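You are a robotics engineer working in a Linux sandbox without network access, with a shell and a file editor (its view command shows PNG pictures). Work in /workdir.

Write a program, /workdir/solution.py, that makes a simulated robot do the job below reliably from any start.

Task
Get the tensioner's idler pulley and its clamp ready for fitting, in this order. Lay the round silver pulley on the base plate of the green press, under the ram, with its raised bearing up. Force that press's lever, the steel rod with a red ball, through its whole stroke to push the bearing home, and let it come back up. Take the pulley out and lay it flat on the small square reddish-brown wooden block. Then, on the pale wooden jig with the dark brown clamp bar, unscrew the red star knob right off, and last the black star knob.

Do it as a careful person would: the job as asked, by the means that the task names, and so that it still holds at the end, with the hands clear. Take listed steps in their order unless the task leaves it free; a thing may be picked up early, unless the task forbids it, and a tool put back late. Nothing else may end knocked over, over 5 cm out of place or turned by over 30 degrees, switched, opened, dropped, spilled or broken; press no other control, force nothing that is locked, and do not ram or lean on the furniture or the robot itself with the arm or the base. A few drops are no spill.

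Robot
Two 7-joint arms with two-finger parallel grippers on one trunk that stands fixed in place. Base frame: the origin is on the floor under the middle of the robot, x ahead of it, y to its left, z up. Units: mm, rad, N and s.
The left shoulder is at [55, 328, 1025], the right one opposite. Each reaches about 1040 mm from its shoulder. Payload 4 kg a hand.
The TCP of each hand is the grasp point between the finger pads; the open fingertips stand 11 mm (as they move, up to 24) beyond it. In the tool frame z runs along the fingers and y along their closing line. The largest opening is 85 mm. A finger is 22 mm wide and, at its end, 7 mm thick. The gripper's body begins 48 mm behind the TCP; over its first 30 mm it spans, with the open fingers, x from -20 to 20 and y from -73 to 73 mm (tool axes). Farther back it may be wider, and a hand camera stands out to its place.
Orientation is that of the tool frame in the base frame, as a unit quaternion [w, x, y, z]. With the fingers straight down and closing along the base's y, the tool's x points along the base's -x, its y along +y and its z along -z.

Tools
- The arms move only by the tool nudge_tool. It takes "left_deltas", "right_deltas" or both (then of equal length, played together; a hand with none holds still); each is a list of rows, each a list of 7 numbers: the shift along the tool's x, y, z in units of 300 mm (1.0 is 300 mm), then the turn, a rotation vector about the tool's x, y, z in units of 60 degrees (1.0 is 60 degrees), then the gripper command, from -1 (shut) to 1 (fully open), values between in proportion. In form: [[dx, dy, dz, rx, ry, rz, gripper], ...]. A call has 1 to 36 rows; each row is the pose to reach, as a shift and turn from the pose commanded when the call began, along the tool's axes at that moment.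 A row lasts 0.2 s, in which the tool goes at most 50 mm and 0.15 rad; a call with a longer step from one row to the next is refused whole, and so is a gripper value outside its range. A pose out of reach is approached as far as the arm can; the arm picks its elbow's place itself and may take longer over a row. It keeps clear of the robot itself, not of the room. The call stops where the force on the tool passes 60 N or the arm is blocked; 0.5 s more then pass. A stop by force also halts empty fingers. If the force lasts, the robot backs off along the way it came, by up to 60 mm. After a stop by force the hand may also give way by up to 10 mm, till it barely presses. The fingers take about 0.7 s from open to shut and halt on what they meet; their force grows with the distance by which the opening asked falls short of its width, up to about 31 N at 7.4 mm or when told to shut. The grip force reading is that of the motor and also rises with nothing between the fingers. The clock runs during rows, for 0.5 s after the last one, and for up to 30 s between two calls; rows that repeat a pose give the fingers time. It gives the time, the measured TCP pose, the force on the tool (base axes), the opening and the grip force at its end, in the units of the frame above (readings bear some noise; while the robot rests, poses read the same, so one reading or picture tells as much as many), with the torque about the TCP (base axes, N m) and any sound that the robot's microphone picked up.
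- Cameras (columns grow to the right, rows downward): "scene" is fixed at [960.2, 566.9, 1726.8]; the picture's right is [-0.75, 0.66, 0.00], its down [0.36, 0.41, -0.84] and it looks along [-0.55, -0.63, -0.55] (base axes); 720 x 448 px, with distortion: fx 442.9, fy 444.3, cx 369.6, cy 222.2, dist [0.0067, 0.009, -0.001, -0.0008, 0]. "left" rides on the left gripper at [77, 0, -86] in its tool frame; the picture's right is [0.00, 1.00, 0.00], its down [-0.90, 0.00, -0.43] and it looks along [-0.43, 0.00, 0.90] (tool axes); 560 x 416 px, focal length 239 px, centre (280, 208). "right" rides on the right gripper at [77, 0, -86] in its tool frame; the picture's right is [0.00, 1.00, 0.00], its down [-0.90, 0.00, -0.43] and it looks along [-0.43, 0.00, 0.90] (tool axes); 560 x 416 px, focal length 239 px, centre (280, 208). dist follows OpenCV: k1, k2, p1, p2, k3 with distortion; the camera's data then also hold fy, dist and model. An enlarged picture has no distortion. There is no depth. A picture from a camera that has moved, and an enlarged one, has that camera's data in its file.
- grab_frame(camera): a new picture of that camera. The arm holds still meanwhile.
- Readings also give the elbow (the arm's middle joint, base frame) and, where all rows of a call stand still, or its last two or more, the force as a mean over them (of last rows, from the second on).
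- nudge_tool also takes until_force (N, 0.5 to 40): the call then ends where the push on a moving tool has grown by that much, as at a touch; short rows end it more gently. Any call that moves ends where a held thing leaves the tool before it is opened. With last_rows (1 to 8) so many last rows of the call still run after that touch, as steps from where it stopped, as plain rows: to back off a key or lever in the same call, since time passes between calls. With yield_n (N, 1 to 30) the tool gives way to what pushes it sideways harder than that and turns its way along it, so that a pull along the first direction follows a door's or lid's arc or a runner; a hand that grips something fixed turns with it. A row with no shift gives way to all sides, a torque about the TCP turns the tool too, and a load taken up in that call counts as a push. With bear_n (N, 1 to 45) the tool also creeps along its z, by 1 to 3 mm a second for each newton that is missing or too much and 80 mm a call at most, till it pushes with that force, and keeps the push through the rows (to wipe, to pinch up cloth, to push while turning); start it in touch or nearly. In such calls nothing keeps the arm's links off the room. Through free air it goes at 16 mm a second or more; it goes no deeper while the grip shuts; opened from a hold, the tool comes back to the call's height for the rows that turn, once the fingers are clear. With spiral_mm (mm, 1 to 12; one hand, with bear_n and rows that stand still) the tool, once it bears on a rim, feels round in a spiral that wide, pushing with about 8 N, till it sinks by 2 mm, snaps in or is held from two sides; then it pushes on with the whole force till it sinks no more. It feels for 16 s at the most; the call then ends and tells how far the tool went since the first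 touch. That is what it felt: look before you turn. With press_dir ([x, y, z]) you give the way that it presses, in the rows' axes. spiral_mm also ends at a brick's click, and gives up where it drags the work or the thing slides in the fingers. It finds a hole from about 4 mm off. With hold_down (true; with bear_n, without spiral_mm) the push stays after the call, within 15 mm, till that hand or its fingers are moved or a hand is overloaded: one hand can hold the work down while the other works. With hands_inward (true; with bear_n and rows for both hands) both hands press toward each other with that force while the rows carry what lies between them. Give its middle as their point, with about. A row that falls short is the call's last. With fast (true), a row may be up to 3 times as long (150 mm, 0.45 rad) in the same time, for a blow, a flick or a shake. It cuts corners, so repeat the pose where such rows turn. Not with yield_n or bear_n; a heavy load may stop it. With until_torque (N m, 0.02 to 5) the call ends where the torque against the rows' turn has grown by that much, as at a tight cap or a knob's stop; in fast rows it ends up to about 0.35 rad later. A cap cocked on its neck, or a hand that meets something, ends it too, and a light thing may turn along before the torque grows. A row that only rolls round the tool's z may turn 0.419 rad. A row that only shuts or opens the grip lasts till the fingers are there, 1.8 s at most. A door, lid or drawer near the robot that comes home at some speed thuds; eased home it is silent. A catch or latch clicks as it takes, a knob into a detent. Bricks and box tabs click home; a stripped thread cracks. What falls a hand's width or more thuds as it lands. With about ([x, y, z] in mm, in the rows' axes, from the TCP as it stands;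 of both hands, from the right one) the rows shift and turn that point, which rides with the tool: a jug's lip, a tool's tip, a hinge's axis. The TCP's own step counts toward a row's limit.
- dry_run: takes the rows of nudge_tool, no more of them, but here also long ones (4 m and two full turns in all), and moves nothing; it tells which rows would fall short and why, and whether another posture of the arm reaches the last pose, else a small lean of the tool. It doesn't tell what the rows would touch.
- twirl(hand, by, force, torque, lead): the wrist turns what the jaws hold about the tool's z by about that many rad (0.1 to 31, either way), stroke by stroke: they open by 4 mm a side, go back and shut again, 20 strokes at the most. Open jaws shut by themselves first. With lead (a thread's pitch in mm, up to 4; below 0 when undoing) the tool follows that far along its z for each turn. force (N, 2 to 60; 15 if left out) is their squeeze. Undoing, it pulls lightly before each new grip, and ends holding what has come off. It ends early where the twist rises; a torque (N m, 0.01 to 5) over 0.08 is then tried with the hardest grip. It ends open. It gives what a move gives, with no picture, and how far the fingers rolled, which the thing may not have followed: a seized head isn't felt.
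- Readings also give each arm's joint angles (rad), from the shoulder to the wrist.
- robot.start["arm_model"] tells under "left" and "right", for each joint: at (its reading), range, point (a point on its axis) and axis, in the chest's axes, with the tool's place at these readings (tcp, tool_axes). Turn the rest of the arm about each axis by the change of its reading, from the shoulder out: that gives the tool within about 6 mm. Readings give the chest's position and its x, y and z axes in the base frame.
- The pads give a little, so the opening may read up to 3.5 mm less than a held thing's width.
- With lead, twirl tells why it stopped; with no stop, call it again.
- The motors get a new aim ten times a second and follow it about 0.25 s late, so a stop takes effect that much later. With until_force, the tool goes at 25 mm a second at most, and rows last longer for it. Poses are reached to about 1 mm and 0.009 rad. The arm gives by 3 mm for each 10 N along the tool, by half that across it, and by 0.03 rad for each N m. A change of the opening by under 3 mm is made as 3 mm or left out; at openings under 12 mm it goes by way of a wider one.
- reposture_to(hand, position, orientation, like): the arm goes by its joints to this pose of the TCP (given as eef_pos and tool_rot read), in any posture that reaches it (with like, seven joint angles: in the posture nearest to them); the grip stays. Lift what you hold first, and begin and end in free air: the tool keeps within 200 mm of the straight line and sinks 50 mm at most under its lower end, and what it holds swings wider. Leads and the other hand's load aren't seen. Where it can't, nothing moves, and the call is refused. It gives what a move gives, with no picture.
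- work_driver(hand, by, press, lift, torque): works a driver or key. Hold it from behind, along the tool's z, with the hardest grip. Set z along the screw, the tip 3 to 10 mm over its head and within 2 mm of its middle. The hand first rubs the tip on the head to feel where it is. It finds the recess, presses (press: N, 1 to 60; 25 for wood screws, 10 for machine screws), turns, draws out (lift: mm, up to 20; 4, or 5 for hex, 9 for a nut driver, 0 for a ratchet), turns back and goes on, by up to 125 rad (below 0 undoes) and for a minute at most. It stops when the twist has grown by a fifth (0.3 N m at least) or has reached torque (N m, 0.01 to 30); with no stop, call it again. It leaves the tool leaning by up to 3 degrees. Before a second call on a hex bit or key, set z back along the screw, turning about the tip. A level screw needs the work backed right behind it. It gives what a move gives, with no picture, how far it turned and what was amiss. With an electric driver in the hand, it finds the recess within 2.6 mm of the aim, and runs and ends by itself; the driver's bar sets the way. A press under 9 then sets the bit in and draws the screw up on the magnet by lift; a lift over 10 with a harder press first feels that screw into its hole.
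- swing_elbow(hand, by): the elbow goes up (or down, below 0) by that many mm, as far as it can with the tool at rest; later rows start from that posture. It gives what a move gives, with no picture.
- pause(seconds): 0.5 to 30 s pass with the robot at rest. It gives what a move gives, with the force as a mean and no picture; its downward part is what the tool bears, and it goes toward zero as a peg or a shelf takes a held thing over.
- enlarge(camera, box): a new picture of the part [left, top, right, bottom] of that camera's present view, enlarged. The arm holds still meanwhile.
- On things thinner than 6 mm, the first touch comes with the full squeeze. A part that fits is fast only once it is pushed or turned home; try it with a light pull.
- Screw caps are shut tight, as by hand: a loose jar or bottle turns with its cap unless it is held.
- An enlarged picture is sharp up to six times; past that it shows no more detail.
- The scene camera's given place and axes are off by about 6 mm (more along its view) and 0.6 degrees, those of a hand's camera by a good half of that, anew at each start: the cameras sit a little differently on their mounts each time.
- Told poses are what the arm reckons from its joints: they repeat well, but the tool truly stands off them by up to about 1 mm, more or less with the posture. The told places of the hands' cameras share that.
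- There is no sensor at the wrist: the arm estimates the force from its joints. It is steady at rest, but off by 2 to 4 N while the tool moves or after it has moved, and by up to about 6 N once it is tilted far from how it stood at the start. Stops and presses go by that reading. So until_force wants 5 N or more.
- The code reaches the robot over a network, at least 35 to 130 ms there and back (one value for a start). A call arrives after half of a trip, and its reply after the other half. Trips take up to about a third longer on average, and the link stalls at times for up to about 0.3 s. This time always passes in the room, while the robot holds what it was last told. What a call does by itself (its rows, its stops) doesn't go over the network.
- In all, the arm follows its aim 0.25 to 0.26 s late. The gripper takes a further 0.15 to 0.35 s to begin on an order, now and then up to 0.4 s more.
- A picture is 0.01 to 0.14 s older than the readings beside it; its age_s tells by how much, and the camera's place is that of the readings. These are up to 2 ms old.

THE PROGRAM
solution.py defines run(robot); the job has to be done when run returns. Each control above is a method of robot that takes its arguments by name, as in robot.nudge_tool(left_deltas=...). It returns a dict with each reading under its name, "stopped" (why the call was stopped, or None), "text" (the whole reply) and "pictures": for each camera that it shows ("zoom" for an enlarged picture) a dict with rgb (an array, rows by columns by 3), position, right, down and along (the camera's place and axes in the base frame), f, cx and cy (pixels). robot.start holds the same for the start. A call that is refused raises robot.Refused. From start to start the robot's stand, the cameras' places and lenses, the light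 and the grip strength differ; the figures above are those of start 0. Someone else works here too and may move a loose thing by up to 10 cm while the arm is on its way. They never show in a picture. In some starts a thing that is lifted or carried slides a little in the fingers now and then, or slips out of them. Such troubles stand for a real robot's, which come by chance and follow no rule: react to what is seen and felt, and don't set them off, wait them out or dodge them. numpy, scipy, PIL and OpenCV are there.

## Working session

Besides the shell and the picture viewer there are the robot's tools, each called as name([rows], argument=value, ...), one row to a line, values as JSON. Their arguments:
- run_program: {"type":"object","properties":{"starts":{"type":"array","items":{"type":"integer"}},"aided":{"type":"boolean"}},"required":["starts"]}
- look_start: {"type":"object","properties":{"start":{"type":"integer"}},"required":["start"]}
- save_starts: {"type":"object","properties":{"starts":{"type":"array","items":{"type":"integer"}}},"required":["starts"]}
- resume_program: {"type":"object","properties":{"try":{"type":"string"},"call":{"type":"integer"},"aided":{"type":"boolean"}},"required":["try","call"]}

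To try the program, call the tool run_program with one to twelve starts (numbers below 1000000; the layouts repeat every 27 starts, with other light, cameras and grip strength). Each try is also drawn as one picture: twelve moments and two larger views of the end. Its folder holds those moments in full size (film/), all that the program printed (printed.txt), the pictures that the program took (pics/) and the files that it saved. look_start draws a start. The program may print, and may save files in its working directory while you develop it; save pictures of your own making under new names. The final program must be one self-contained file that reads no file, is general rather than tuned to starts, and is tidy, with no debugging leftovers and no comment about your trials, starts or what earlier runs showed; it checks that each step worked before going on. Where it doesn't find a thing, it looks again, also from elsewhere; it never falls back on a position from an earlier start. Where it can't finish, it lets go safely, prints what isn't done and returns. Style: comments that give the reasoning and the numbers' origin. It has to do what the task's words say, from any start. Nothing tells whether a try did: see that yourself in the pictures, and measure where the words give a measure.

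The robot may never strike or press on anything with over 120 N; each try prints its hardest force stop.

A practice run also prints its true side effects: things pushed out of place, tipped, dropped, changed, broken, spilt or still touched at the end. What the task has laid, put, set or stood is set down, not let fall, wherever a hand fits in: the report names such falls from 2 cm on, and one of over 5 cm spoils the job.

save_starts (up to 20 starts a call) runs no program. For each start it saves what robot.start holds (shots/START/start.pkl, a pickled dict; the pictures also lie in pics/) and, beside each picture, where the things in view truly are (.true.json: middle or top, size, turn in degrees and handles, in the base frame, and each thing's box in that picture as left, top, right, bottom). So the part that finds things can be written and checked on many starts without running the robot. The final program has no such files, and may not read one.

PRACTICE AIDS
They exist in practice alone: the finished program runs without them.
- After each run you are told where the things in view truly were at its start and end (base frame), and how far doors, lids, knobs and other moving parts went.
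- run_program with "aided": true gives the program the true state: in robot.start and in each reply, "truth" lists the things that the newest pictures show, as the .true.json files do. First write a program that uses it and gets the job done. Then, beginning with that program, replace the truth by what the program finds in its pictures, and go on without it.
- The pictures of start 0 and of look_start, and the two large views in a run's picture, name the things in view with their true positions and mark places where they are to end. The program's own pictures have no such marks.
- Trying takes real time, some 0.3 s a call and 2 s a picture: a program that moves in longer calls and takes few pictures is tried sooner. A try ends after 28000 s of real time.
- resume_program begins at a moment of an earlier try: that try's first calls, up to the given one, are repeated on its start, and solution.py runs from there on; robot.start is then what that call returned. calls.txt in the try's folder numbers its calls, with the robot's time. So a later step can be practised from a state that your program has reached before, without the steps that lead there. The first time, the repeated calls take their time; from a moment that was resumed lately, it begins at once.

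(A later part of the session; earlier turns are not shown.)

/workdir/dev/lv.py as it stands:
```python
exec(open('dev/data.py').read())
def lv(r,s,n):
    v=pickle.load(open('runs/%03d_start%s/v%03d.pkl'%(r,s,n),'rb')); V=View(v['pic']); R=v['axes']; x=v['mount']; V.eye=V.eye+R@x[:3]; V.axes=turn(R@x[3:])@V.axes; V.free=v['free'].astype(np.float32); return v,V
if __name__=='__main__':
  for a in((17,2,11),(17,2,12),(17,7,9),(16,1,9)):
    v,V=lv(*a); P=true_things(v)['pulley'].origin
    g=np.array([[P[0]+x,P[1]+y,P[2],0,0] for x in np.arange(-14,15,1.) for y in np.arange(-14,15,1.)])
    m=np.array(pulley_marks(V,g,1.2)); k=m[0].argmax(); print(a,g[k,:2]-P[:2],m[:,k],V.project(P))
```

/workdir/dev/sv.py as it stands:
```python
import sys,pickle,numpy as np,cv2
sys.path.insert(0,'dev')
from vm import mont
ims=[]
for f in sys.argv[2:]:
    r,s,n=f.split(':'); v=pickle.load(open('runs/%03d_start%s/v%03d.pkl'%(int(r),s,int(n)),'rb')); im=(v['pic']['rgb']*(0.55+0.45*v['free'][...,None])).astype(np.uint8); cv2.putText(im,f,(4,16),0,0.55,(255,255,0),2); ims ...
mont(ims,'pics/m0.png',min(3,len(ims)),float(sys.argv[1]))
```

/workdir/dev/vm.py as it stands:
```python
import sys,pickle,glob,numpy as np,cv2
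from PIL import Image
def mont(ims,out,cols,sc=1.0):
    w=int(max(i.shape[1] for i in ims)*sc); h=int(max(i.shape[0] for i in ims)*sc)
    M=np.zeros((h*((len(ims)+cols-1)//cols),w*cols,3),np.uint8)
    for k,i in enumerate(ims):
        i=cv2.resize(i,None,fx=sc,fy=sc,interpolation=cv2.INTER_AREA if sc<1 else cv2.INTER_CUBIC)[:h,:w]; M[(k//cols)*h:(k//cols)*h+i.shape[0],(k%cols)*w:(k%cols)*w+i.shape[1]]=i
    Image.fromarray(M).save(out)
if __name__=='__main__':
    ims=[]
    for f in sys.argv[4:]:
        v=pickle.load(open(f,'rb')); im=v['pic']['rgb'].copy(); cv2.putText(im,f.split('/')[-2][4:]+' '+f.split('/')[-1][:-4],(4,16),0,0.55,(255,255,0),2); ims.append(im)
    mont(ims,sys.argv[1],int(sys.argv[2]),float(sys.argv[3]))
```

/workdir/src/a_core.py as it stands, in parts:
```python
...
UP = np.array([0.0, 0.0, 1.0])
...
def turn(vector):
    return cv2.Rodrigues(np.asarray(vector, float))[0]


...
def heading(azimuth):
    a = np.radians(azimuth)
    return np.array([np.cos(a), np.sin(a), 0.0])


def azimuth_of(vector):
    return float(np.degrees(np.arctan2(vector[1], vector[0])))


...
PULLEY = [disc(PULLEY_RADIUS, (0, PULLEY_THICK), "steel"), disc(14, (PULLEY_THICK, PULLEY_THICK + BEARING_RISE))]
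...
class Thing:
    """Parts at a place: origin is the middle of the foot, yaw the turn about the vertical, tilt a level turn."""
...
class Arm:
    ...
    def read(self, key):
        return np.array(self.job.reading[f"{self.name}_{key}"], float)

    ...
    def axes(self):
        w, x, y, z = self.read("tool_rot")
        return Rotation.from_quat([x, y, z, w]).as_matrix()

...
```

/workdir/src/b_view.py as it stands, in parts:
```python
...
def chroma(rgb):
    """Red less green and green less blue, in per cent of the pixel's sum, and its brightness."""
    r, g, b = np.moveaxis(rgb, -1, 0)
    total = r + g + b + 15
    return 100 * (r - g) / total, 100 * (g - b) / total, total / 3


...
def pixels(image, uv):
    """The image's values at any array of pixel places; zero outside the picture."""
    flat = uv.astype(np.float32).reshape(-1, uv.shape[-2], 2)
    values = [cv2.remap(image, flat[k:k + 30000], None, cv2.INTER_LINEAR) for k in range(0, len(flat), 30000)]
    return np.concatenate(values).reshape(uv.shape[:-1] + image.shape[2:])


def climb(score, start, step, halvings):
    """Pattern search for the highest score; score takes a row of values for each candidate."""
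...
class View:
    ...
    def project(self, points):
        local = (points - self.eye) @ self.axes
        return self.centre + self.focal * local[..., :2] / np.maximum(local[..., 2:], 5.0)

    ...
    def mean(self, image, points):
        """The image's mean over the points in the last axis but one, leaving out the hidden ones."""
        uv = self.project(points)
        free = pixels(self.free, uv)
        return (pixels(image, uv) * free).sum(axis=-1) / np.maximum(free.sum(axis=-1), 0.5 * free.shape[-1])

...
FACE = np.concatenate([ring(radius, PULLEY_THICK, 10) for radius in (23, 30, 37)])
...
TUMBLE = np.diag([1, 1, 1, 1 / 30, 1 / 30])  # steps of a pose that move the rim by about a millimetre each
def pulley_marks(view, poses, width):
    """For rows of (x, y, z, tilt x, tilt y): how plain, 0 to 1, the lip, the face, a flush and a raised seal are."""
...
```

run_program(starts=[3,4,6], aided=true)

```text
start 3: the program ran to its end; ended at 172 s after 88 calls; force stops 0; side effects: none; picture: runs/031_start3/film.png
truly, at the start (base frame, mm): idler pulley middle [570.0, -75.0, 911.0], turned 0.0 degrees; arbor press anvil top [730.0, -60.0, 940.0], turned 180.0 degrees; arbor press lever middle [680.0, -129.0, 1191.0], turned to -0.0 degrees (shut 0.0, open 115.0); cherry foot block middle [590.0, 60.0, 912.0], turned 0.0 degrees; clamping jig middle [420.0, 160.0, 920.0], turned 90.0 degrees; vise handle middle [390.0, -306.0, 950.0], turned to 0.0 degrees (shut 0.0, open 4080.0); vise jaw middle [390.0, -211.0, 963.0], slid to 0.0 (shut 0.0, open 68.0); steel flat bar middle [350.0, 360.0, 904.0], turned 0.0 degrees; star knob middle [420.0, 206.0, 941.0], turned 90.0 degrees; mill file middle [450.0, 440.0, 911.0], turned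 0.0 degrees; jig clamp bar middle [420.0, 160.0, 923.0], turned 90.0 degrees; star knob middle [420.0, 116.0, 941.0], turned 90.0 degrees; pulley bearing middle [570.0, -75.0, 926.0], slid to 0.0 (shut 0.0, open 10.0)
truly, at the end (base frame, mm): idler pulley middle [729.0, -60.0, 951.0], turned -15.0 degrees; arbor press anvil top [730.0, -60.0, 940.0], turned 180.0 degrees; arbor press lever middle [680.0, -129.0, 1191.0], turned to -0.0 degrees (shut 0.0, open 115.0); cherry foot block middle [590.0, 60.0, 912.0], turned 0.0 degrees; clamping jig middle [420.0, 160.0, 920.0], turned 90.0 degrees; pulley bearing middle [729.0, -60.0, 966.0], slid to 0.0 (shut 0.0, open 10.0); arbor press ram middle [730.0, -60.0, 1117.0], slid to -0.0 (shut 0.0, open 40.0); vise handle middle [390.0, -306.0, 950.0], turned to 0.0 degrees (shut 0.0, open 4080.0); vise jaw middle [390.0, -211.0, 963.0], slid to 0.0 (shut 0.0, open 68.0); island bench top left drawer middle [647.0, -22.0, 784.0], slid to 0.0 (shut 0.0, open 370.0); rivet press ram middle [990.0, -60.0, 1095.0], slid to -0.0 (shut 0.0, open 32.0); rivet press lever middle [940.0, -123.0, 1148.0], turned to -0.0 degrees (shut 0.0, open 92.0); island bench middle left drawer middle [647.0, -25.0, 675.0], slid to 0.0 (shut 0.0, open 370.0); hinge plate middle [1010.0, 140.0, 902.0], turned 0.0 degrees; jig clamp bar middle [420.0, 160.0, 923.0], turned 90.0 degrees; brass leaf middle [1025.0, 140.0, 907.0], turned to 0.0 degrees (shut 0.0, open 360.0)
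truly, parts that move: arbor press lever turns from 0 (shut) to 115 (open) degrees: -0 at the start, -0 to -0 on the way, -0 at the end; vise handle turns from 0 (shut) to 4080 (open) degrees: 0 at the start, 0 to 0 on the way, 0 at the end; vise jaw slides from 0 (shut) to 68 (open) mm: 0 at the start, 0 to 0 on the way, 0 at the end; pulley bearing slides from 0 (shut) to 10 (open) mm: 0 at the start, 0 to 0 on the way, 0 at the end; arbor press ram slides from 0 (shut) to 40 (open) mm: -0 at the start, -0 to -0 on the way, -0 at the end; island bench top left drawer slides from 0 (shut) to 370 (open) mm: 0 at the start, 0 to 0 on the way, 0 at the end; rivet press ram slides from 0 (shut) to 32 (open) mm: -0 at the start, -0 to -0 on the way, -0 at the end; rivet press lever turns from 0 (shut) to 92 (open) degrees: -0 at the start, -0 to -0 on the way, -0 at the end
Done.

start 4: the program ran to its end; ended at 222 s after 101 calls; force stops 0; side effects: none; picture: runs/031_start4/film.png
truly, at the start (base frame, mm): idler pulley middle [520.0, -175.0, 911.0], turned 0.0 degrees; arbor press anvil top [680.0, -160.0, 940.0], turned 180.0 degrees; arbor press lever middle [630.0, -229.0, 1191.0], turned to -0.0 degrees (shut 0.0, open 115.0); cherry foot block middle [540.0, -40.0, 912.0], turned 0.0 degrees; clamping jig middle [370.0, 60.0, 920.0], turned 90.0 degrees; vise jaw middle [340.0, -311.0, 963.0], slid to 0.0 (shut 0.0, open 68.0); vise handle middle [340.0, -406.0, 950.0], turned to 0.0 degrees (shut 0.0, open 4080.0); mill file middle [400.0, 340.0, 911.0], turned 0.0 degrees; steel flat bar middle [300.0, 260.0, 904.0], turned 0.0 degrees; star knob middle [370.0, 106.0, 941.0], turned 90.0 degrees; pulley bearing middle [520.0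, -175.0, 926.0], slid to 0.0 (shut 0.0, open 10.0); jig clamp bar middle [370.0, 60.0, 923.0], turned 90.0 degrees; arbor press ram middle [680.0, -160.0, 1117.0], slid to -0.0 (shut 0.0, open 40.0); star knob middle [370.0, 16.0, 941.0], turned 90.0 degrees
truly, at the end (base frame, mm): idler pulley middle [680.0, -163.0, 951.0], turned -56.0 degrees; arbor press anvil top [680.0, -160.0, 940.0], turned 180.0 degrees; arbor press lever middle [630.0, -229.0, 1191.0], turned to -0.0 degrees (shut 0.0, open 115.0); cherry foot block middle [540.0, -40.0, 912.0], turned 0.0 degrees; clamping jig middle [370.0, 60.0, 920.0], turned 90.0 degrees; pulley bearing middle [680.0, -163.0, 966.0], slid to 0.0 (shut 0.0, open 10.0); arbor press ram middle [680.0, -160.0, 1117.0], slid to -0.0 (shut 0.0, open 40.0); vise jaw middle [340.0, -311.0, 963.0], slid to 0.0 (shut 0.0, open 68.0); vise handle middle [340.0, -406.0, 950.0], turned to 0.0 degrees (shut 0.0, open 4080.0); island bench top left drawer middle [597.0, -122.0, 784.0], slid to 0.0 (shut 0.0, open 370.0); rivet press ram middle [940.0, -160.0, 1095.0], slid to -0.0 (shut 0.0, open 32.0); rivet press lever middle [890.0, -223.0, 1148.0], turned to -0.0 degrees (shut 0.0, open 92.0); star knob middle [370.0, 16.0, 941.0], turned 90.0 degrees; island bench middle left drawer middle [597.0, -125.0, 675.0], slid to 0.0 (shut 0.0, open 370.0); jig clamp bar middle [370.0, 60.0, 923.0], turned 90.0 degrees
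truly, parts that move: arbor press lever turns from 0 (shut) to 115 (open) degrees: -0 at the start, -0 to -0 on the way, -0 at the end; vise jaw slides from 0 (shut) to 68 (open) mm: 0 at the start, 0 to 0 on the way, 0 at the end; vise handle turns from 0 (shut) to 4080 (open) degrees: 0 at the start, 0 to 0 on the way, 0 at the end; pulley bearing slides from 0 (shut) to 10 (open) mm: 0 at the start, 0 to 0 on the way, 0 at the end; arbor press ram slides from 0 (shut) to 40 (open) mm: -0 at the start, -0 to -0 on the way, -0 at the end; island bench top left drawer slides from 0 (shut) to 370 (open) mm: 0 at the start, 0 to 0 on the way, 0 at the end; rivet press ram slides from 0 (shut) to 32 (open) mm: -0 at the start, -0 to -0 on the way, -0 at the end; rivet press lever turns from 0 (shut) to 92 (open) degrees: -0 at the start, -0 to -0 on the way, -0 at the end
Done.

start 6: the program ran to its end; ended at 273 s after 124 calls; force stops 0; side effects: none; picture: runs/031_start6/film.png
truly, at the start (base frame, mm): idler pulley middle [520.0, -175.0, 911.0], turned 0.0 degrees; arbor press anvil top [680.0, -160.0, 940.0], turned 180.0 degrees; arbor press lever middle [630.0, -229.0, 1191.0], turned to -0.0 degrees (shut 0.0, open 115.0); cherry foot block middle [540.0, -40.0, 912.0], turned 0.0 degrees; clamping jig middle [370.0, 60.0, 920.0], turned 90.0 degrees; vise jaw middle [340.0, -311.0, 963.0], slid to 0.0 (shut 0.0, open 68.0); vise handle middle [340.0, -406.0, 950.0], turned to 0.0 degrees (shut 0.0, open 4080.0); mill file middle [400.0, 340.0, 911.0], turned 0.0 degrees; steel flat bar middle [300.0, 260.0, 904.0], turned 0.0 degrees; star knob middle [370.0, 106.0, 941.0], turned 90.0 degrees; pulley bearing middle [520.0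, -175.0, 926.0], slid to 0.0 (shut 0.0, open 10.0); jig clamp bar middle [370.0, 60.0, 923.0], turned 90.0 degrees; arbor press ram middle [680.0, -160.0, 1117.0], slid to -0.0 (shut 0.0, open 40.0); star knob middle [370.0, 16.0, 941.0], turned 90.0 degrees
truly, at the end (base frame, mm): idler pulley middle [669.0, -194.0, 951.0], turned -60.0 degrees; arbor press anvil top [680.0, -160.0, 940.0], turned 180.0 degrees; arbor press lever middle [630.0, -229.0, 1191.0], turned to -0.0 degrees (shut 0.0, open 115.0); cherry foot block middle [540.0, -40.0, 912.0], turned 0.0 degrees; clamping jig middle [370.0, 60.0, 920.0], turned 90.0 degrees; pulley bearing middle [669.0, -194.0, 966.0], slid to 0.0 (shut 0.0, open 10.0); arbor press ram middle [680.0, -160.0, 1117.0], slid to -0.0 (shut 0.0, open 40.0); island bench top left drawer middle [597.0, -122.0, 784.0], slid to 0.0 (shut 0.0, open 370.0); vise handle middle [340.0, -406.0, 950.0], turned to 0.0 degrees (shut 0.0, open 4080.0); vise jaw middle [340.0, -311.0, 963.0], slid to 0.0 (shut 0.0, open 68.0); rivet press ram middle [940.0, -160.0, 1095.0], slid to -0.0 (shut 0.0, open 32.0); rivet press lever middle [890.0, -223.0, 1148.0], turned to -0.0 degrees (shut 0.0, open 92.0); star knob middle [370.0, 16.0, 941.0], turned 90.0 degrees; island bench middle left drawer middle [597.0, -125.0, 675.0], slid to 0.0 (shut 0.0, open 370.0); jig clamp bar middle [370.0, 60.0, 923.0], turned 90.0 degrees; star knob middle [370.0, 106.0, 941.0], turned 90.0 degrees
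truly, parts that move: arbor press lever turns from 0 (shut) to 115 (open) degrees: -0 at the start, -0 to -0 on the way, -0 at the end; vise jaw slides from 0 (shut) to 68 (open) mm: 0 at the start, 0 to 0 on the way, 0 at the end; vise handle turns from 0 (shut) to 4080 (open) degrees: 0 at the start, 0 to 0 on the way, 0 at the end; pulley bearing slides from 0 (shut) to 10 (open) mm: 0 at the start, 0 to 0 on the way, 0 at the end; arbor press ram slides from 0 (shut) to 40 (open) mm: -0 at the start, -0 to -0 on the way, -0 at the end; island bench top left drawer slides from 0 (shut) to 370 (open) mm: 0 at the start, 0 to 0 on the way, 0 at the end; rivet press ram slides from 0 (shut) to 32 (open) mm: -0 at the start, -0 to -0 on the way, -0 at the end; rivet press lever turns from 0 (shut) to 92 (open) degrees: -0 at the start, -0 to -0 on the way, -0 at the end
pressing the bearing home: the pulley could not be gripped
Done.
```

```bash
cd /workdir && cat > dev/lg.sh <<'E'
#!/bin/sh
# lg.sh run start lines
sed -n '/STAGED\|left the tool/,$p' runs/$1_start$2/log.txt | grep -v 'look\|outline\|>follow \|>grip ' | head -${3:-20} | sed 's/ q \[[^]]*\]//; s/stopped in row.*as was asked.*/TOUCH/' | cut -c1-120
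E
chmod +x dev/lg.sh; for s in 3 4 6; do echo == $s; dev/lg.sh 031 $s 24; done
```

```text
== 3
STAGED DROP
50 l press_bearing>hop>feel 3 [650 -27 986] F [0 2 0] g85 
   TRUE idler pulley [617.0, -30.0, 937.0] 100.0 90
   find pulley err [10.8  4.9 52. ] yaw 0 tilt [ 15.2 -88.7] 
60 l take_pulley>ease_down>feel 15 [636  -9 981] F [-7  4  7] g0 
65 l take_pulley>ease_down>feel 21 [ 631   45 1039] F [0 2 0] g0 
   TRUE idler pulley [643.0, -29.0, 934.0] 30.0 44
   find pulley err [17.7  0.8 48. ] yaw 0 tilt [ -7.8 -89.7] 
75 l take_pulley>ease_down>feel 16 [631 -13 980] F [-1  1  1] g0 ['TOUCH
80 l take_pulley>ease_down>feel 21 [ 623   41 1039] F [1 2 1] g0 
   TRUE idler pulley [644.0, -32.0, 934.0] 31.0 45
   find pulley err [16.7  1.8 48. ] yaw 0 tilt [ -7.8 -89.7] 
89 l take_pulley>ease_down>feel 16 [633 -14 980] F [-1  2  0] g0 ['TOUCH
94 l take_pulley>ease_down>feel 21 [ 625   40 1040] F [1 2 0] g0 
   TRUE idler pulley [641.0, -35.0, 933.0] 29.0 42
   find pulley err [ 8.9 -1.4 30.8] yaw 0 tilt [ -8.1 -32.2] 
   plan az -66 dip 31 -> [-140.     2.4    0. ] az -81
   find pulley err [ 5.4  0.6 35.8] yaw 0 tilt [  2.2 -44.1] 
   plan az -32 dip 30 -> [-140.     2.4    0. ] az -81
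   find pulley err [ 6.2 -0.2 33.8] yaw 0 tilt [  1.9 -40.3] 
111 l hop>take_pulley>feel 7 [635 -35 936] F [-2  2  4] g85 
   TRUE idler pulley [589.0, -59.0, 929.0] -14.0 2
   HELD [ 0.2 -1.8 -6.3] 2
121 l lower>lower>feel 9 [589 -58 919] F [-1  3 -1] g74 ['TOUCH
== 4
STAGED DROP
40 l press_bearing>hop>feel 3 [ 597 -139  987] F [ 0 -1 -1] g85 
   TRUE idler pulley [564.0, -138.0, 937.0] -79.0 90
   find pulley err [ 9.6  6.2 52. ] yaw 0 tilt [ 16.8 -88.4] 
52 l take_pulley>ease_down>feel 16 [ 585 -114  979] F [ 0 -1 -1] g0 
57 l take_pulley>ease_down>feel 21 [ 575  -62 1040] F [ 0 -2  0] g0 
   TRUE idler pulley [589.0, -136.0, 932.0] -29.0 41
   find pulley err [19.   4.8 47. ] yaw 0 tilt [ -3.3 -89.9] 
69 l take_pulley>ease_down>feel 16 [ 620 -118  985] F [-3 -2  7] g0 
73 l take_pulley>ease_down>feel 21 [ 610  -64 1040] F [ 1 -1 -1] g0 
   TRUE idler pulley [589.0, -138.0, 932.0] -29.0 40
   find pulley err [25.   4.1 47. ] yaw 0 tilt [ -0.6 -90. ] 
85 l take_pulley>ease_down>feel 16 [ 624 -120  985] F [-5  0  6] g0 
90 l take_pulley>ease_down>feel 21 [ 616  -67 1040] F [ 0 -2  0] g0 
   TRUE idler pulley [595.0, -139.0, 935.0] -32.0 48
   find pulley LOST 
   find pulley LOST 
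   find pulley LOST 
   find pulley err [13.4  5.7 48. ] yaw 0 tilt [-10.3 -89.4] 
118 l take_pulley>ease_down>feel 16 [ 597 -120  983] F [-2 -1  2] g0 ['TOUCH
123 l take_pulley>ease_down>feel 21 [ 590  -67 1043] F [ 0 -1 -1] g0 
   TRUE idler pulley [594.0, -141.0, 934.0] -31.0 46
   find pulley err [18.5  3.  48. ] yaw 0 tilt [ -7.4 -89.7] 
134 l take_pulley>ease_down>feel 16 [ 606 -126  986] F [-2  0  4] g0 ['TOUCH
== 6
STAGED DROP
38 l press_bearing>hop>feel 3 [ 603 -116  986] F [ 0  2 -3] g85 
   TRUE idler pulley [572.0, -121.0, 937.0] -79.0 90
   find pulley err [ 8.5  6.2 52. ] yaw 0 tilt [ 10.  -89.4] 
49 l take_pulley>ease_down>feel 15 [592 -98 980] F [ 0  2 -2] g0 
54 l take_pulley>ease_down>feel 21 [ 583  -45 1040] F [ 0  0 -2] g0 
   TRUE idler pulley [594.0, -121.0, 934.0] -31.0 46
   find pulley LOST 
   find pulley err [18.3  0.8 48. ] yaw 0 tilt [-12.  -89.2] 
66 l take_pulley>ease_down>feel 16 [ 584 -105  982] F [ 0  1 -2] g0 ['TOUCH
71 l take_pulley>ease_down>feel 21 [ 575  -52 1042] F [ 0  0 -2] g0 
   TRUE idler pulley [594.0, -123.0, 934.0] -31.0 46
   find pulley err [17.   1.8 48. ] yaw 0 tilt [-10.1 -89.4] 
81 l take_pulley>ease_down>feel 16 [ 584 -105  982] F [1 1 0] g0 ['TOUCH
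86 l take_pulley>ease_down>feel 21 [ 575  -53 1042] F [ 0  1 -3] g0 
   TRUE idler pulley [596.0, -125.0, 935.0] -32.0 48
   find pulley err [16.2 -0.  48. ] yaw 0 tilt [-12.5 -89.1] 
95 l take_pulley>ease_down>feel 16 [ 584 -109  982] F [-3  0  0] g0 ['TOUCH
99 l take_pulley>ease_down>feel 21 [ 576  -56 1042] F [-1  1 -2] g0 
   TRUE idler pulley [596.0, -127.0, 935.0] -32.0 48
   find pulley err [16.   1.4 48. ] yaw 0 tilt [ -9.1 -89.5] 
108 l take_pulley>ease_down>feel 16 [ 582 -110  980] F [-2 -1  0] g0 ['TOUCH
113 l take_pulley>ease_down>feel 21 [ 573  -56 1039] F [ 0  1 -1] g0 
   find pulley err [15.3  1.4 48. ] yaw 0 tilt [-11.4 -89.3] 
```

```bash
cd /workdir && tail -32 runs/031_start6/log.txt | grep -v 'outline' | sed 's/ q \[[^]]*\]//; s/stopped in row.*as was asked.*/TOUCH/' | cut -c1-130; grep -n 'look' runs/031_start6/log.txt | wc -l; python dev/sv.py 0.8 31:3:6 31:3:8 31:4:6 31:4:10 31:6:6 31:6:7
```

```text
   TRUE idler pulley [681.0, -118.0, 969.0] -58.0 1
   HELD [ 0.9 -1.2 -7.8] 1
242 l lower>lower>feel 9 [ 681 -115  959] F [ 0  0 -1] g74 ['TOUCH
244 l press_bearing>hop>grip 1 [ 681 -115  959] F [ 0  0 -2] g85 
246 l press_bearing>hop>follow 7 [669 -46 998] F [ 0  0 -2] g85 
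   TRUE idler pulley [681.0, -116.0, 951.0] -59.0 0
   look 21 left mount q 0.95 
   find pulley err [-0.5 -0.5  0. ] yaw 0 tilt [0. 0.] 
   plan az -81 dip 20 -> [ 0.  0. 40.] az -81
247 l go>go>follow 4 [670 -47 997] F [-1  0 -2] g85 
   look 22 left mount q 0.95 
   find pulley err [ 0.5 -0.3  0. ] yaw 0 tilt [0. 0.] 
249 l hop>take_pulley>follow 6 [678 -92 962] F [ 0  0 -3] g85 
251 l hop>take_pulley>feel 7 [ 681 -117  957] F [ 2  1 -3] g85 
253 l hop>take_pulley>grip 1 [ 681 -116  957] F [ 1  1 -3] g74 
254 l press_bearing>hop>follow 3 [ 681 -116  975] F [ 0  0 -6] g74 
256 l go>go>follow 5 [ 680 -160  975] F [ 0  1 -5] g74 
   TRUE idler pulley [680.0, -160.0, 969.0] -59.0 0
   HELD [-0.3  0.1 -5.7] 0
258 l lower>lower>feel 9 [ 681 -160  957] F [ 0  0 -3] g74 ['TOUCH
259 l press_bearing>hop>grip 1 [ 681 -160  957] F [ 0  0 -3] g85 
261 l press_bearing>hop>follow 8 [669 -90 997] F [ 0 -1 -4] g85 
   TRUE idler pulley [681.0, -160.0, 951.0] -59.0 0
   look 23 left mount q 0.95 
   find pulley err [-1.   0.2  0. ] yaw 0 tilt [0. 0.] 
266 l go>go>follow 19 [ 479  429 1161] F [ 1  0 -2] g85 
268 l press_bearing>park>reposture 0 [ 480  430 1159] F [ 0 -1 -2] g85 
269 l _run_code>press_bearing>grip 1 [ 480  430 1159] F [ 0  0 -2] g85 
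273 l go>go>follow 19 [669 -91 996] F [ 1  0 -3] g85 
   TRUE idler pulley [669.0, -194.0, 951.0] -60.0 0
   look 24 left mount q 0.95 
   find pulley err [ 0.5  1.  -0.2] yaw 0 tilt [-15.5  -4.7] 
24
```

View /workdir/pics/m0.png

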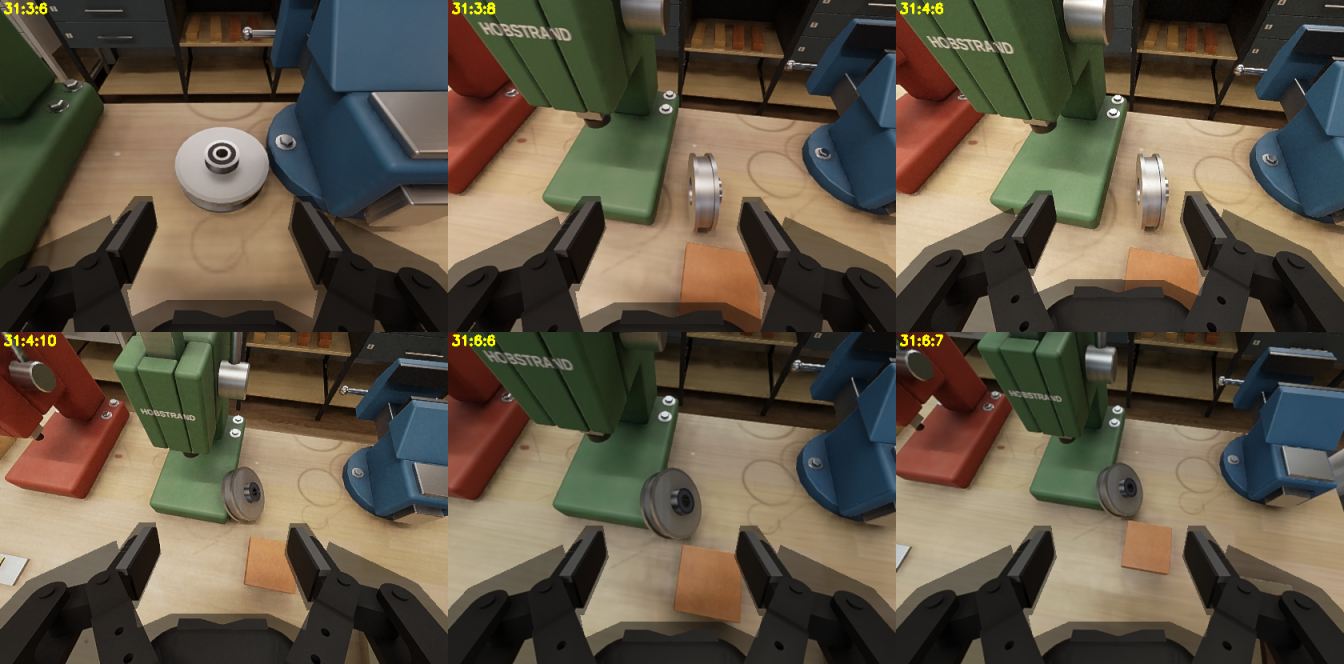

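```bash
cd /workdir && python - <<'E'
import glob,re
for f in sorted(glob.glob('runs/*/log.txt')):
    L=open(f).read().split('\n'); touched=False; t=0; prev=None; out=[]
    for l in L:
        m=re.match(r'([\d.]+) ([lr]) (\S+)',l)
        if m:
            t=m[1]; last=l
            if any(k in m[3] for k in('take_pulley>feel','ease_down','hop>grip','turn_over','lower','take_pulley>grip','let_go')) or 'left the tool' in l: touched=True
        if 'TRUE idler' in l or 'TRUE cherry' in l or 'TRUE clamping' in l:
            if not touched and 'nudge' not in last: out.append('t%s %s %s'%(t,m and m[3] or last.split()[2],l.strip()[5:60]))
        if 'look' in l: touched=False
    out=[o for o in out if 'clamping' not in o]
    if out: print(f,out)
E
```

```text
runs/029_start4/log.txt ['t26 go>go>follow idler pulley [478.0, -126.0, 911.0] -9.0 0']
runs/031_start3/log.txt ['t26 go>go>follow idler pulley [512.0, -104.0, 911.0] 4.0 0']
runs/031_start6/log.txt ['t273 go>go>follow idler pulley [669.0, -194.0, 951.0] -60.0 0']
```

```bash
cd /workdir && cat > dev/t17.py <<'E'
exec(open('dev/lv.py').read().split("if __name__")[0])
ims=[]
for f in sorted(glob.glob('runs/031*/v*.pkl'))+sorted(glob.glob('runs/029_start9/v*.pkl')):
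    p=f.split('/'); a=int(p[1][:3]),p[1].split('start')[1],int(p[2][1:4]); v,V=lv(*a); t=v['all']['idler pulley']
    if not(20<t['tilt']<70 or a==(31,'6',24)) or v['held']: continue
    c=np.array(t['centre']); b=np.array(v['all']['pulley bearing']['centre']); az=azimuth_of(b-c); tl=np.radians(t['tilt'])*np.cross(UP,heading(az))[:2]
    pose=np.r_[c-11*turn([*tl,0])[:,2],tl]
    ch,_=climb(lambda r:pulley_marks(V,pose+r@TUMBLE,1.2)[0],np.zeros(5),1.0,1); pose=pose+ch@TUMBLE
    th=Thing(PULLEY,pose[:3],tilt=pose[3:]); rgb=pixels(V.rgb,V.project(th.origin+FACE@th.axes.T)[None])[0].mean(0)
    print(a,t['tilt'],np.ravel(pulley_marks(V,pose[None],1.2)),np.array(chroma(rgb)).round(),'pre %.1f'%V.mean(V.maps['steel'],pose[:3]+FACE[:10]),np.abs(ch).max())
E
python dev/t17.py; python dev/sv.py 1 31:6:24
```

```text
(31, '3', 9) 44 [0.57 0.6  0.35 0.36] [  5.   4. 106.] pre 0.6 1.5
(31, '3', 10) 45 [0.58 0.59 0.37 0.36] [  5.   4. 104.] pre 0.6 3.5
(31, '3', 11) 42 [0.62 0.73 0.35 0.45] [  5.   4. 109.] pre 0.7 2.5
(31, '3', 12) 42 [0.74 0.89 0.37 0.66] [  4.   4. 147.] pre 0.8 1.0
(31, '3', 13) 42 [0.75 0.94 0.68 0.77] [  4.   3. 131.] pre 0.8 1.5
(31, '4', 7) 41 [0.6  0.66 0.21 0.32] [  5.   4. 104.] pre 0.6 2.0
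(31, '4', 8) 40 [0.6  0.57 0.13 0.36] [  5.   4. 101.] pre 0.5 2.5
(31, '4', 9) 48 [0.54 0.26 0.   0.5 ] [  6.   6. 103.] pre 0.5 4.0
(31, '4', 10) 48 [0.59 0.24 0.05 0.44] [ 6.  6. 96.] pre 0.4 4.5
(31, '4', 11) 48 [0.57 0.21 0.12 0.38] [ 7.  6. 96.] pre 0.4 4.0
(31, '4', 12) 48 [0.61 0.58 0.33 0.34] [ 5.  5. 92.] pre 0.6 5.5
(31, '4', 13) 46 [0.57 0.43 0.18 0.35] [ 6.  5. 98.] pre 0.5 2.0
(31, '4', 14) 43 [0.6  0.53 0.1  0.42] [ 5.  4. 99.] pre 0.5 3.5
(31, '4', 15) 49 [0.55 0.26 0.   0.48] [  6.   6. 105.] pre 0.6 2.0
(31, '4', 16) 49 [0.58 0.24 0.03 0.45] [ 6.  6. 97.] pre 0.5 2.5
(31, '6', 6) 46 [0.59 0.48 0.24 0.36] [ 5.  4. 88.] pre 0.6 2.5
(31, '6', 7) 46 [0.61 0.61 0.13 0.4 ] [ 4.  4. 86.] pre 0.5 2.0
(31, '6', 8) 46 [0.58 0.52 0.31 0.37] [ 4.  4. 90.] pre 0.5 4.0
(31, '6', 9) 48 [0.57 0.41 0.17 0.44] [ 5.  5. 88.] pre 0.5 2.5
(31, '6', 10) 48 [0.57 0.45 0.24 0.39] [ 5.  4. 89.] pre 0.5 1.0
(31, '6', 11) 48 [0.57 0.47 0.29 0.37] [ 5.  4. 88.] pre 0.5 2.5
(31, '6', 12) 47 [0.58 0.5  0.29 0.34] [ 4.  4. 89.] pre 0.6 1.5
(31, '6', 13) 48 [0.57 0.45 0.17 0.4 ] [ 5.  4. 89.] pre 0.5 2.5
(31, '6', 14) 49 [0.57 0.43 0.17 0.43] [ 5.  5. 90.] pre 0.5 2.0
(31, '6', 15) 49 [0.64 0.87 0.11 0.37] [  3.   3. 106.] pre 0.7 2.0
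(31, '6', 16) 49 [0.75 0.97 0.65 0.68] [  3.   3. 123.] pre 0.8 1.5
(31, '6', 17) 49 [0.75 0.97 1.   0.93] [  4.   3. 123.] pre 0.9 2.0
(31, '6', 18) 49 [0.74 0.86 0.54 0.59] [  3.   3. 111.] pre 0.8 2.5
(31, '6', 24) 0 [0.69 0.61 0.11 0.5 ] [  1.   2. 143.] pre 0.5 2.0
(29, '9', 5) 42 [0.79 1.   0.62 0.99] [ -0.  -1. 185.] pre 1.0 1.5
(29, '9', 6) 42 [0.8  1.   0.82 1.  ] [  1.   0. 172.] pre 1.0 1.0
```

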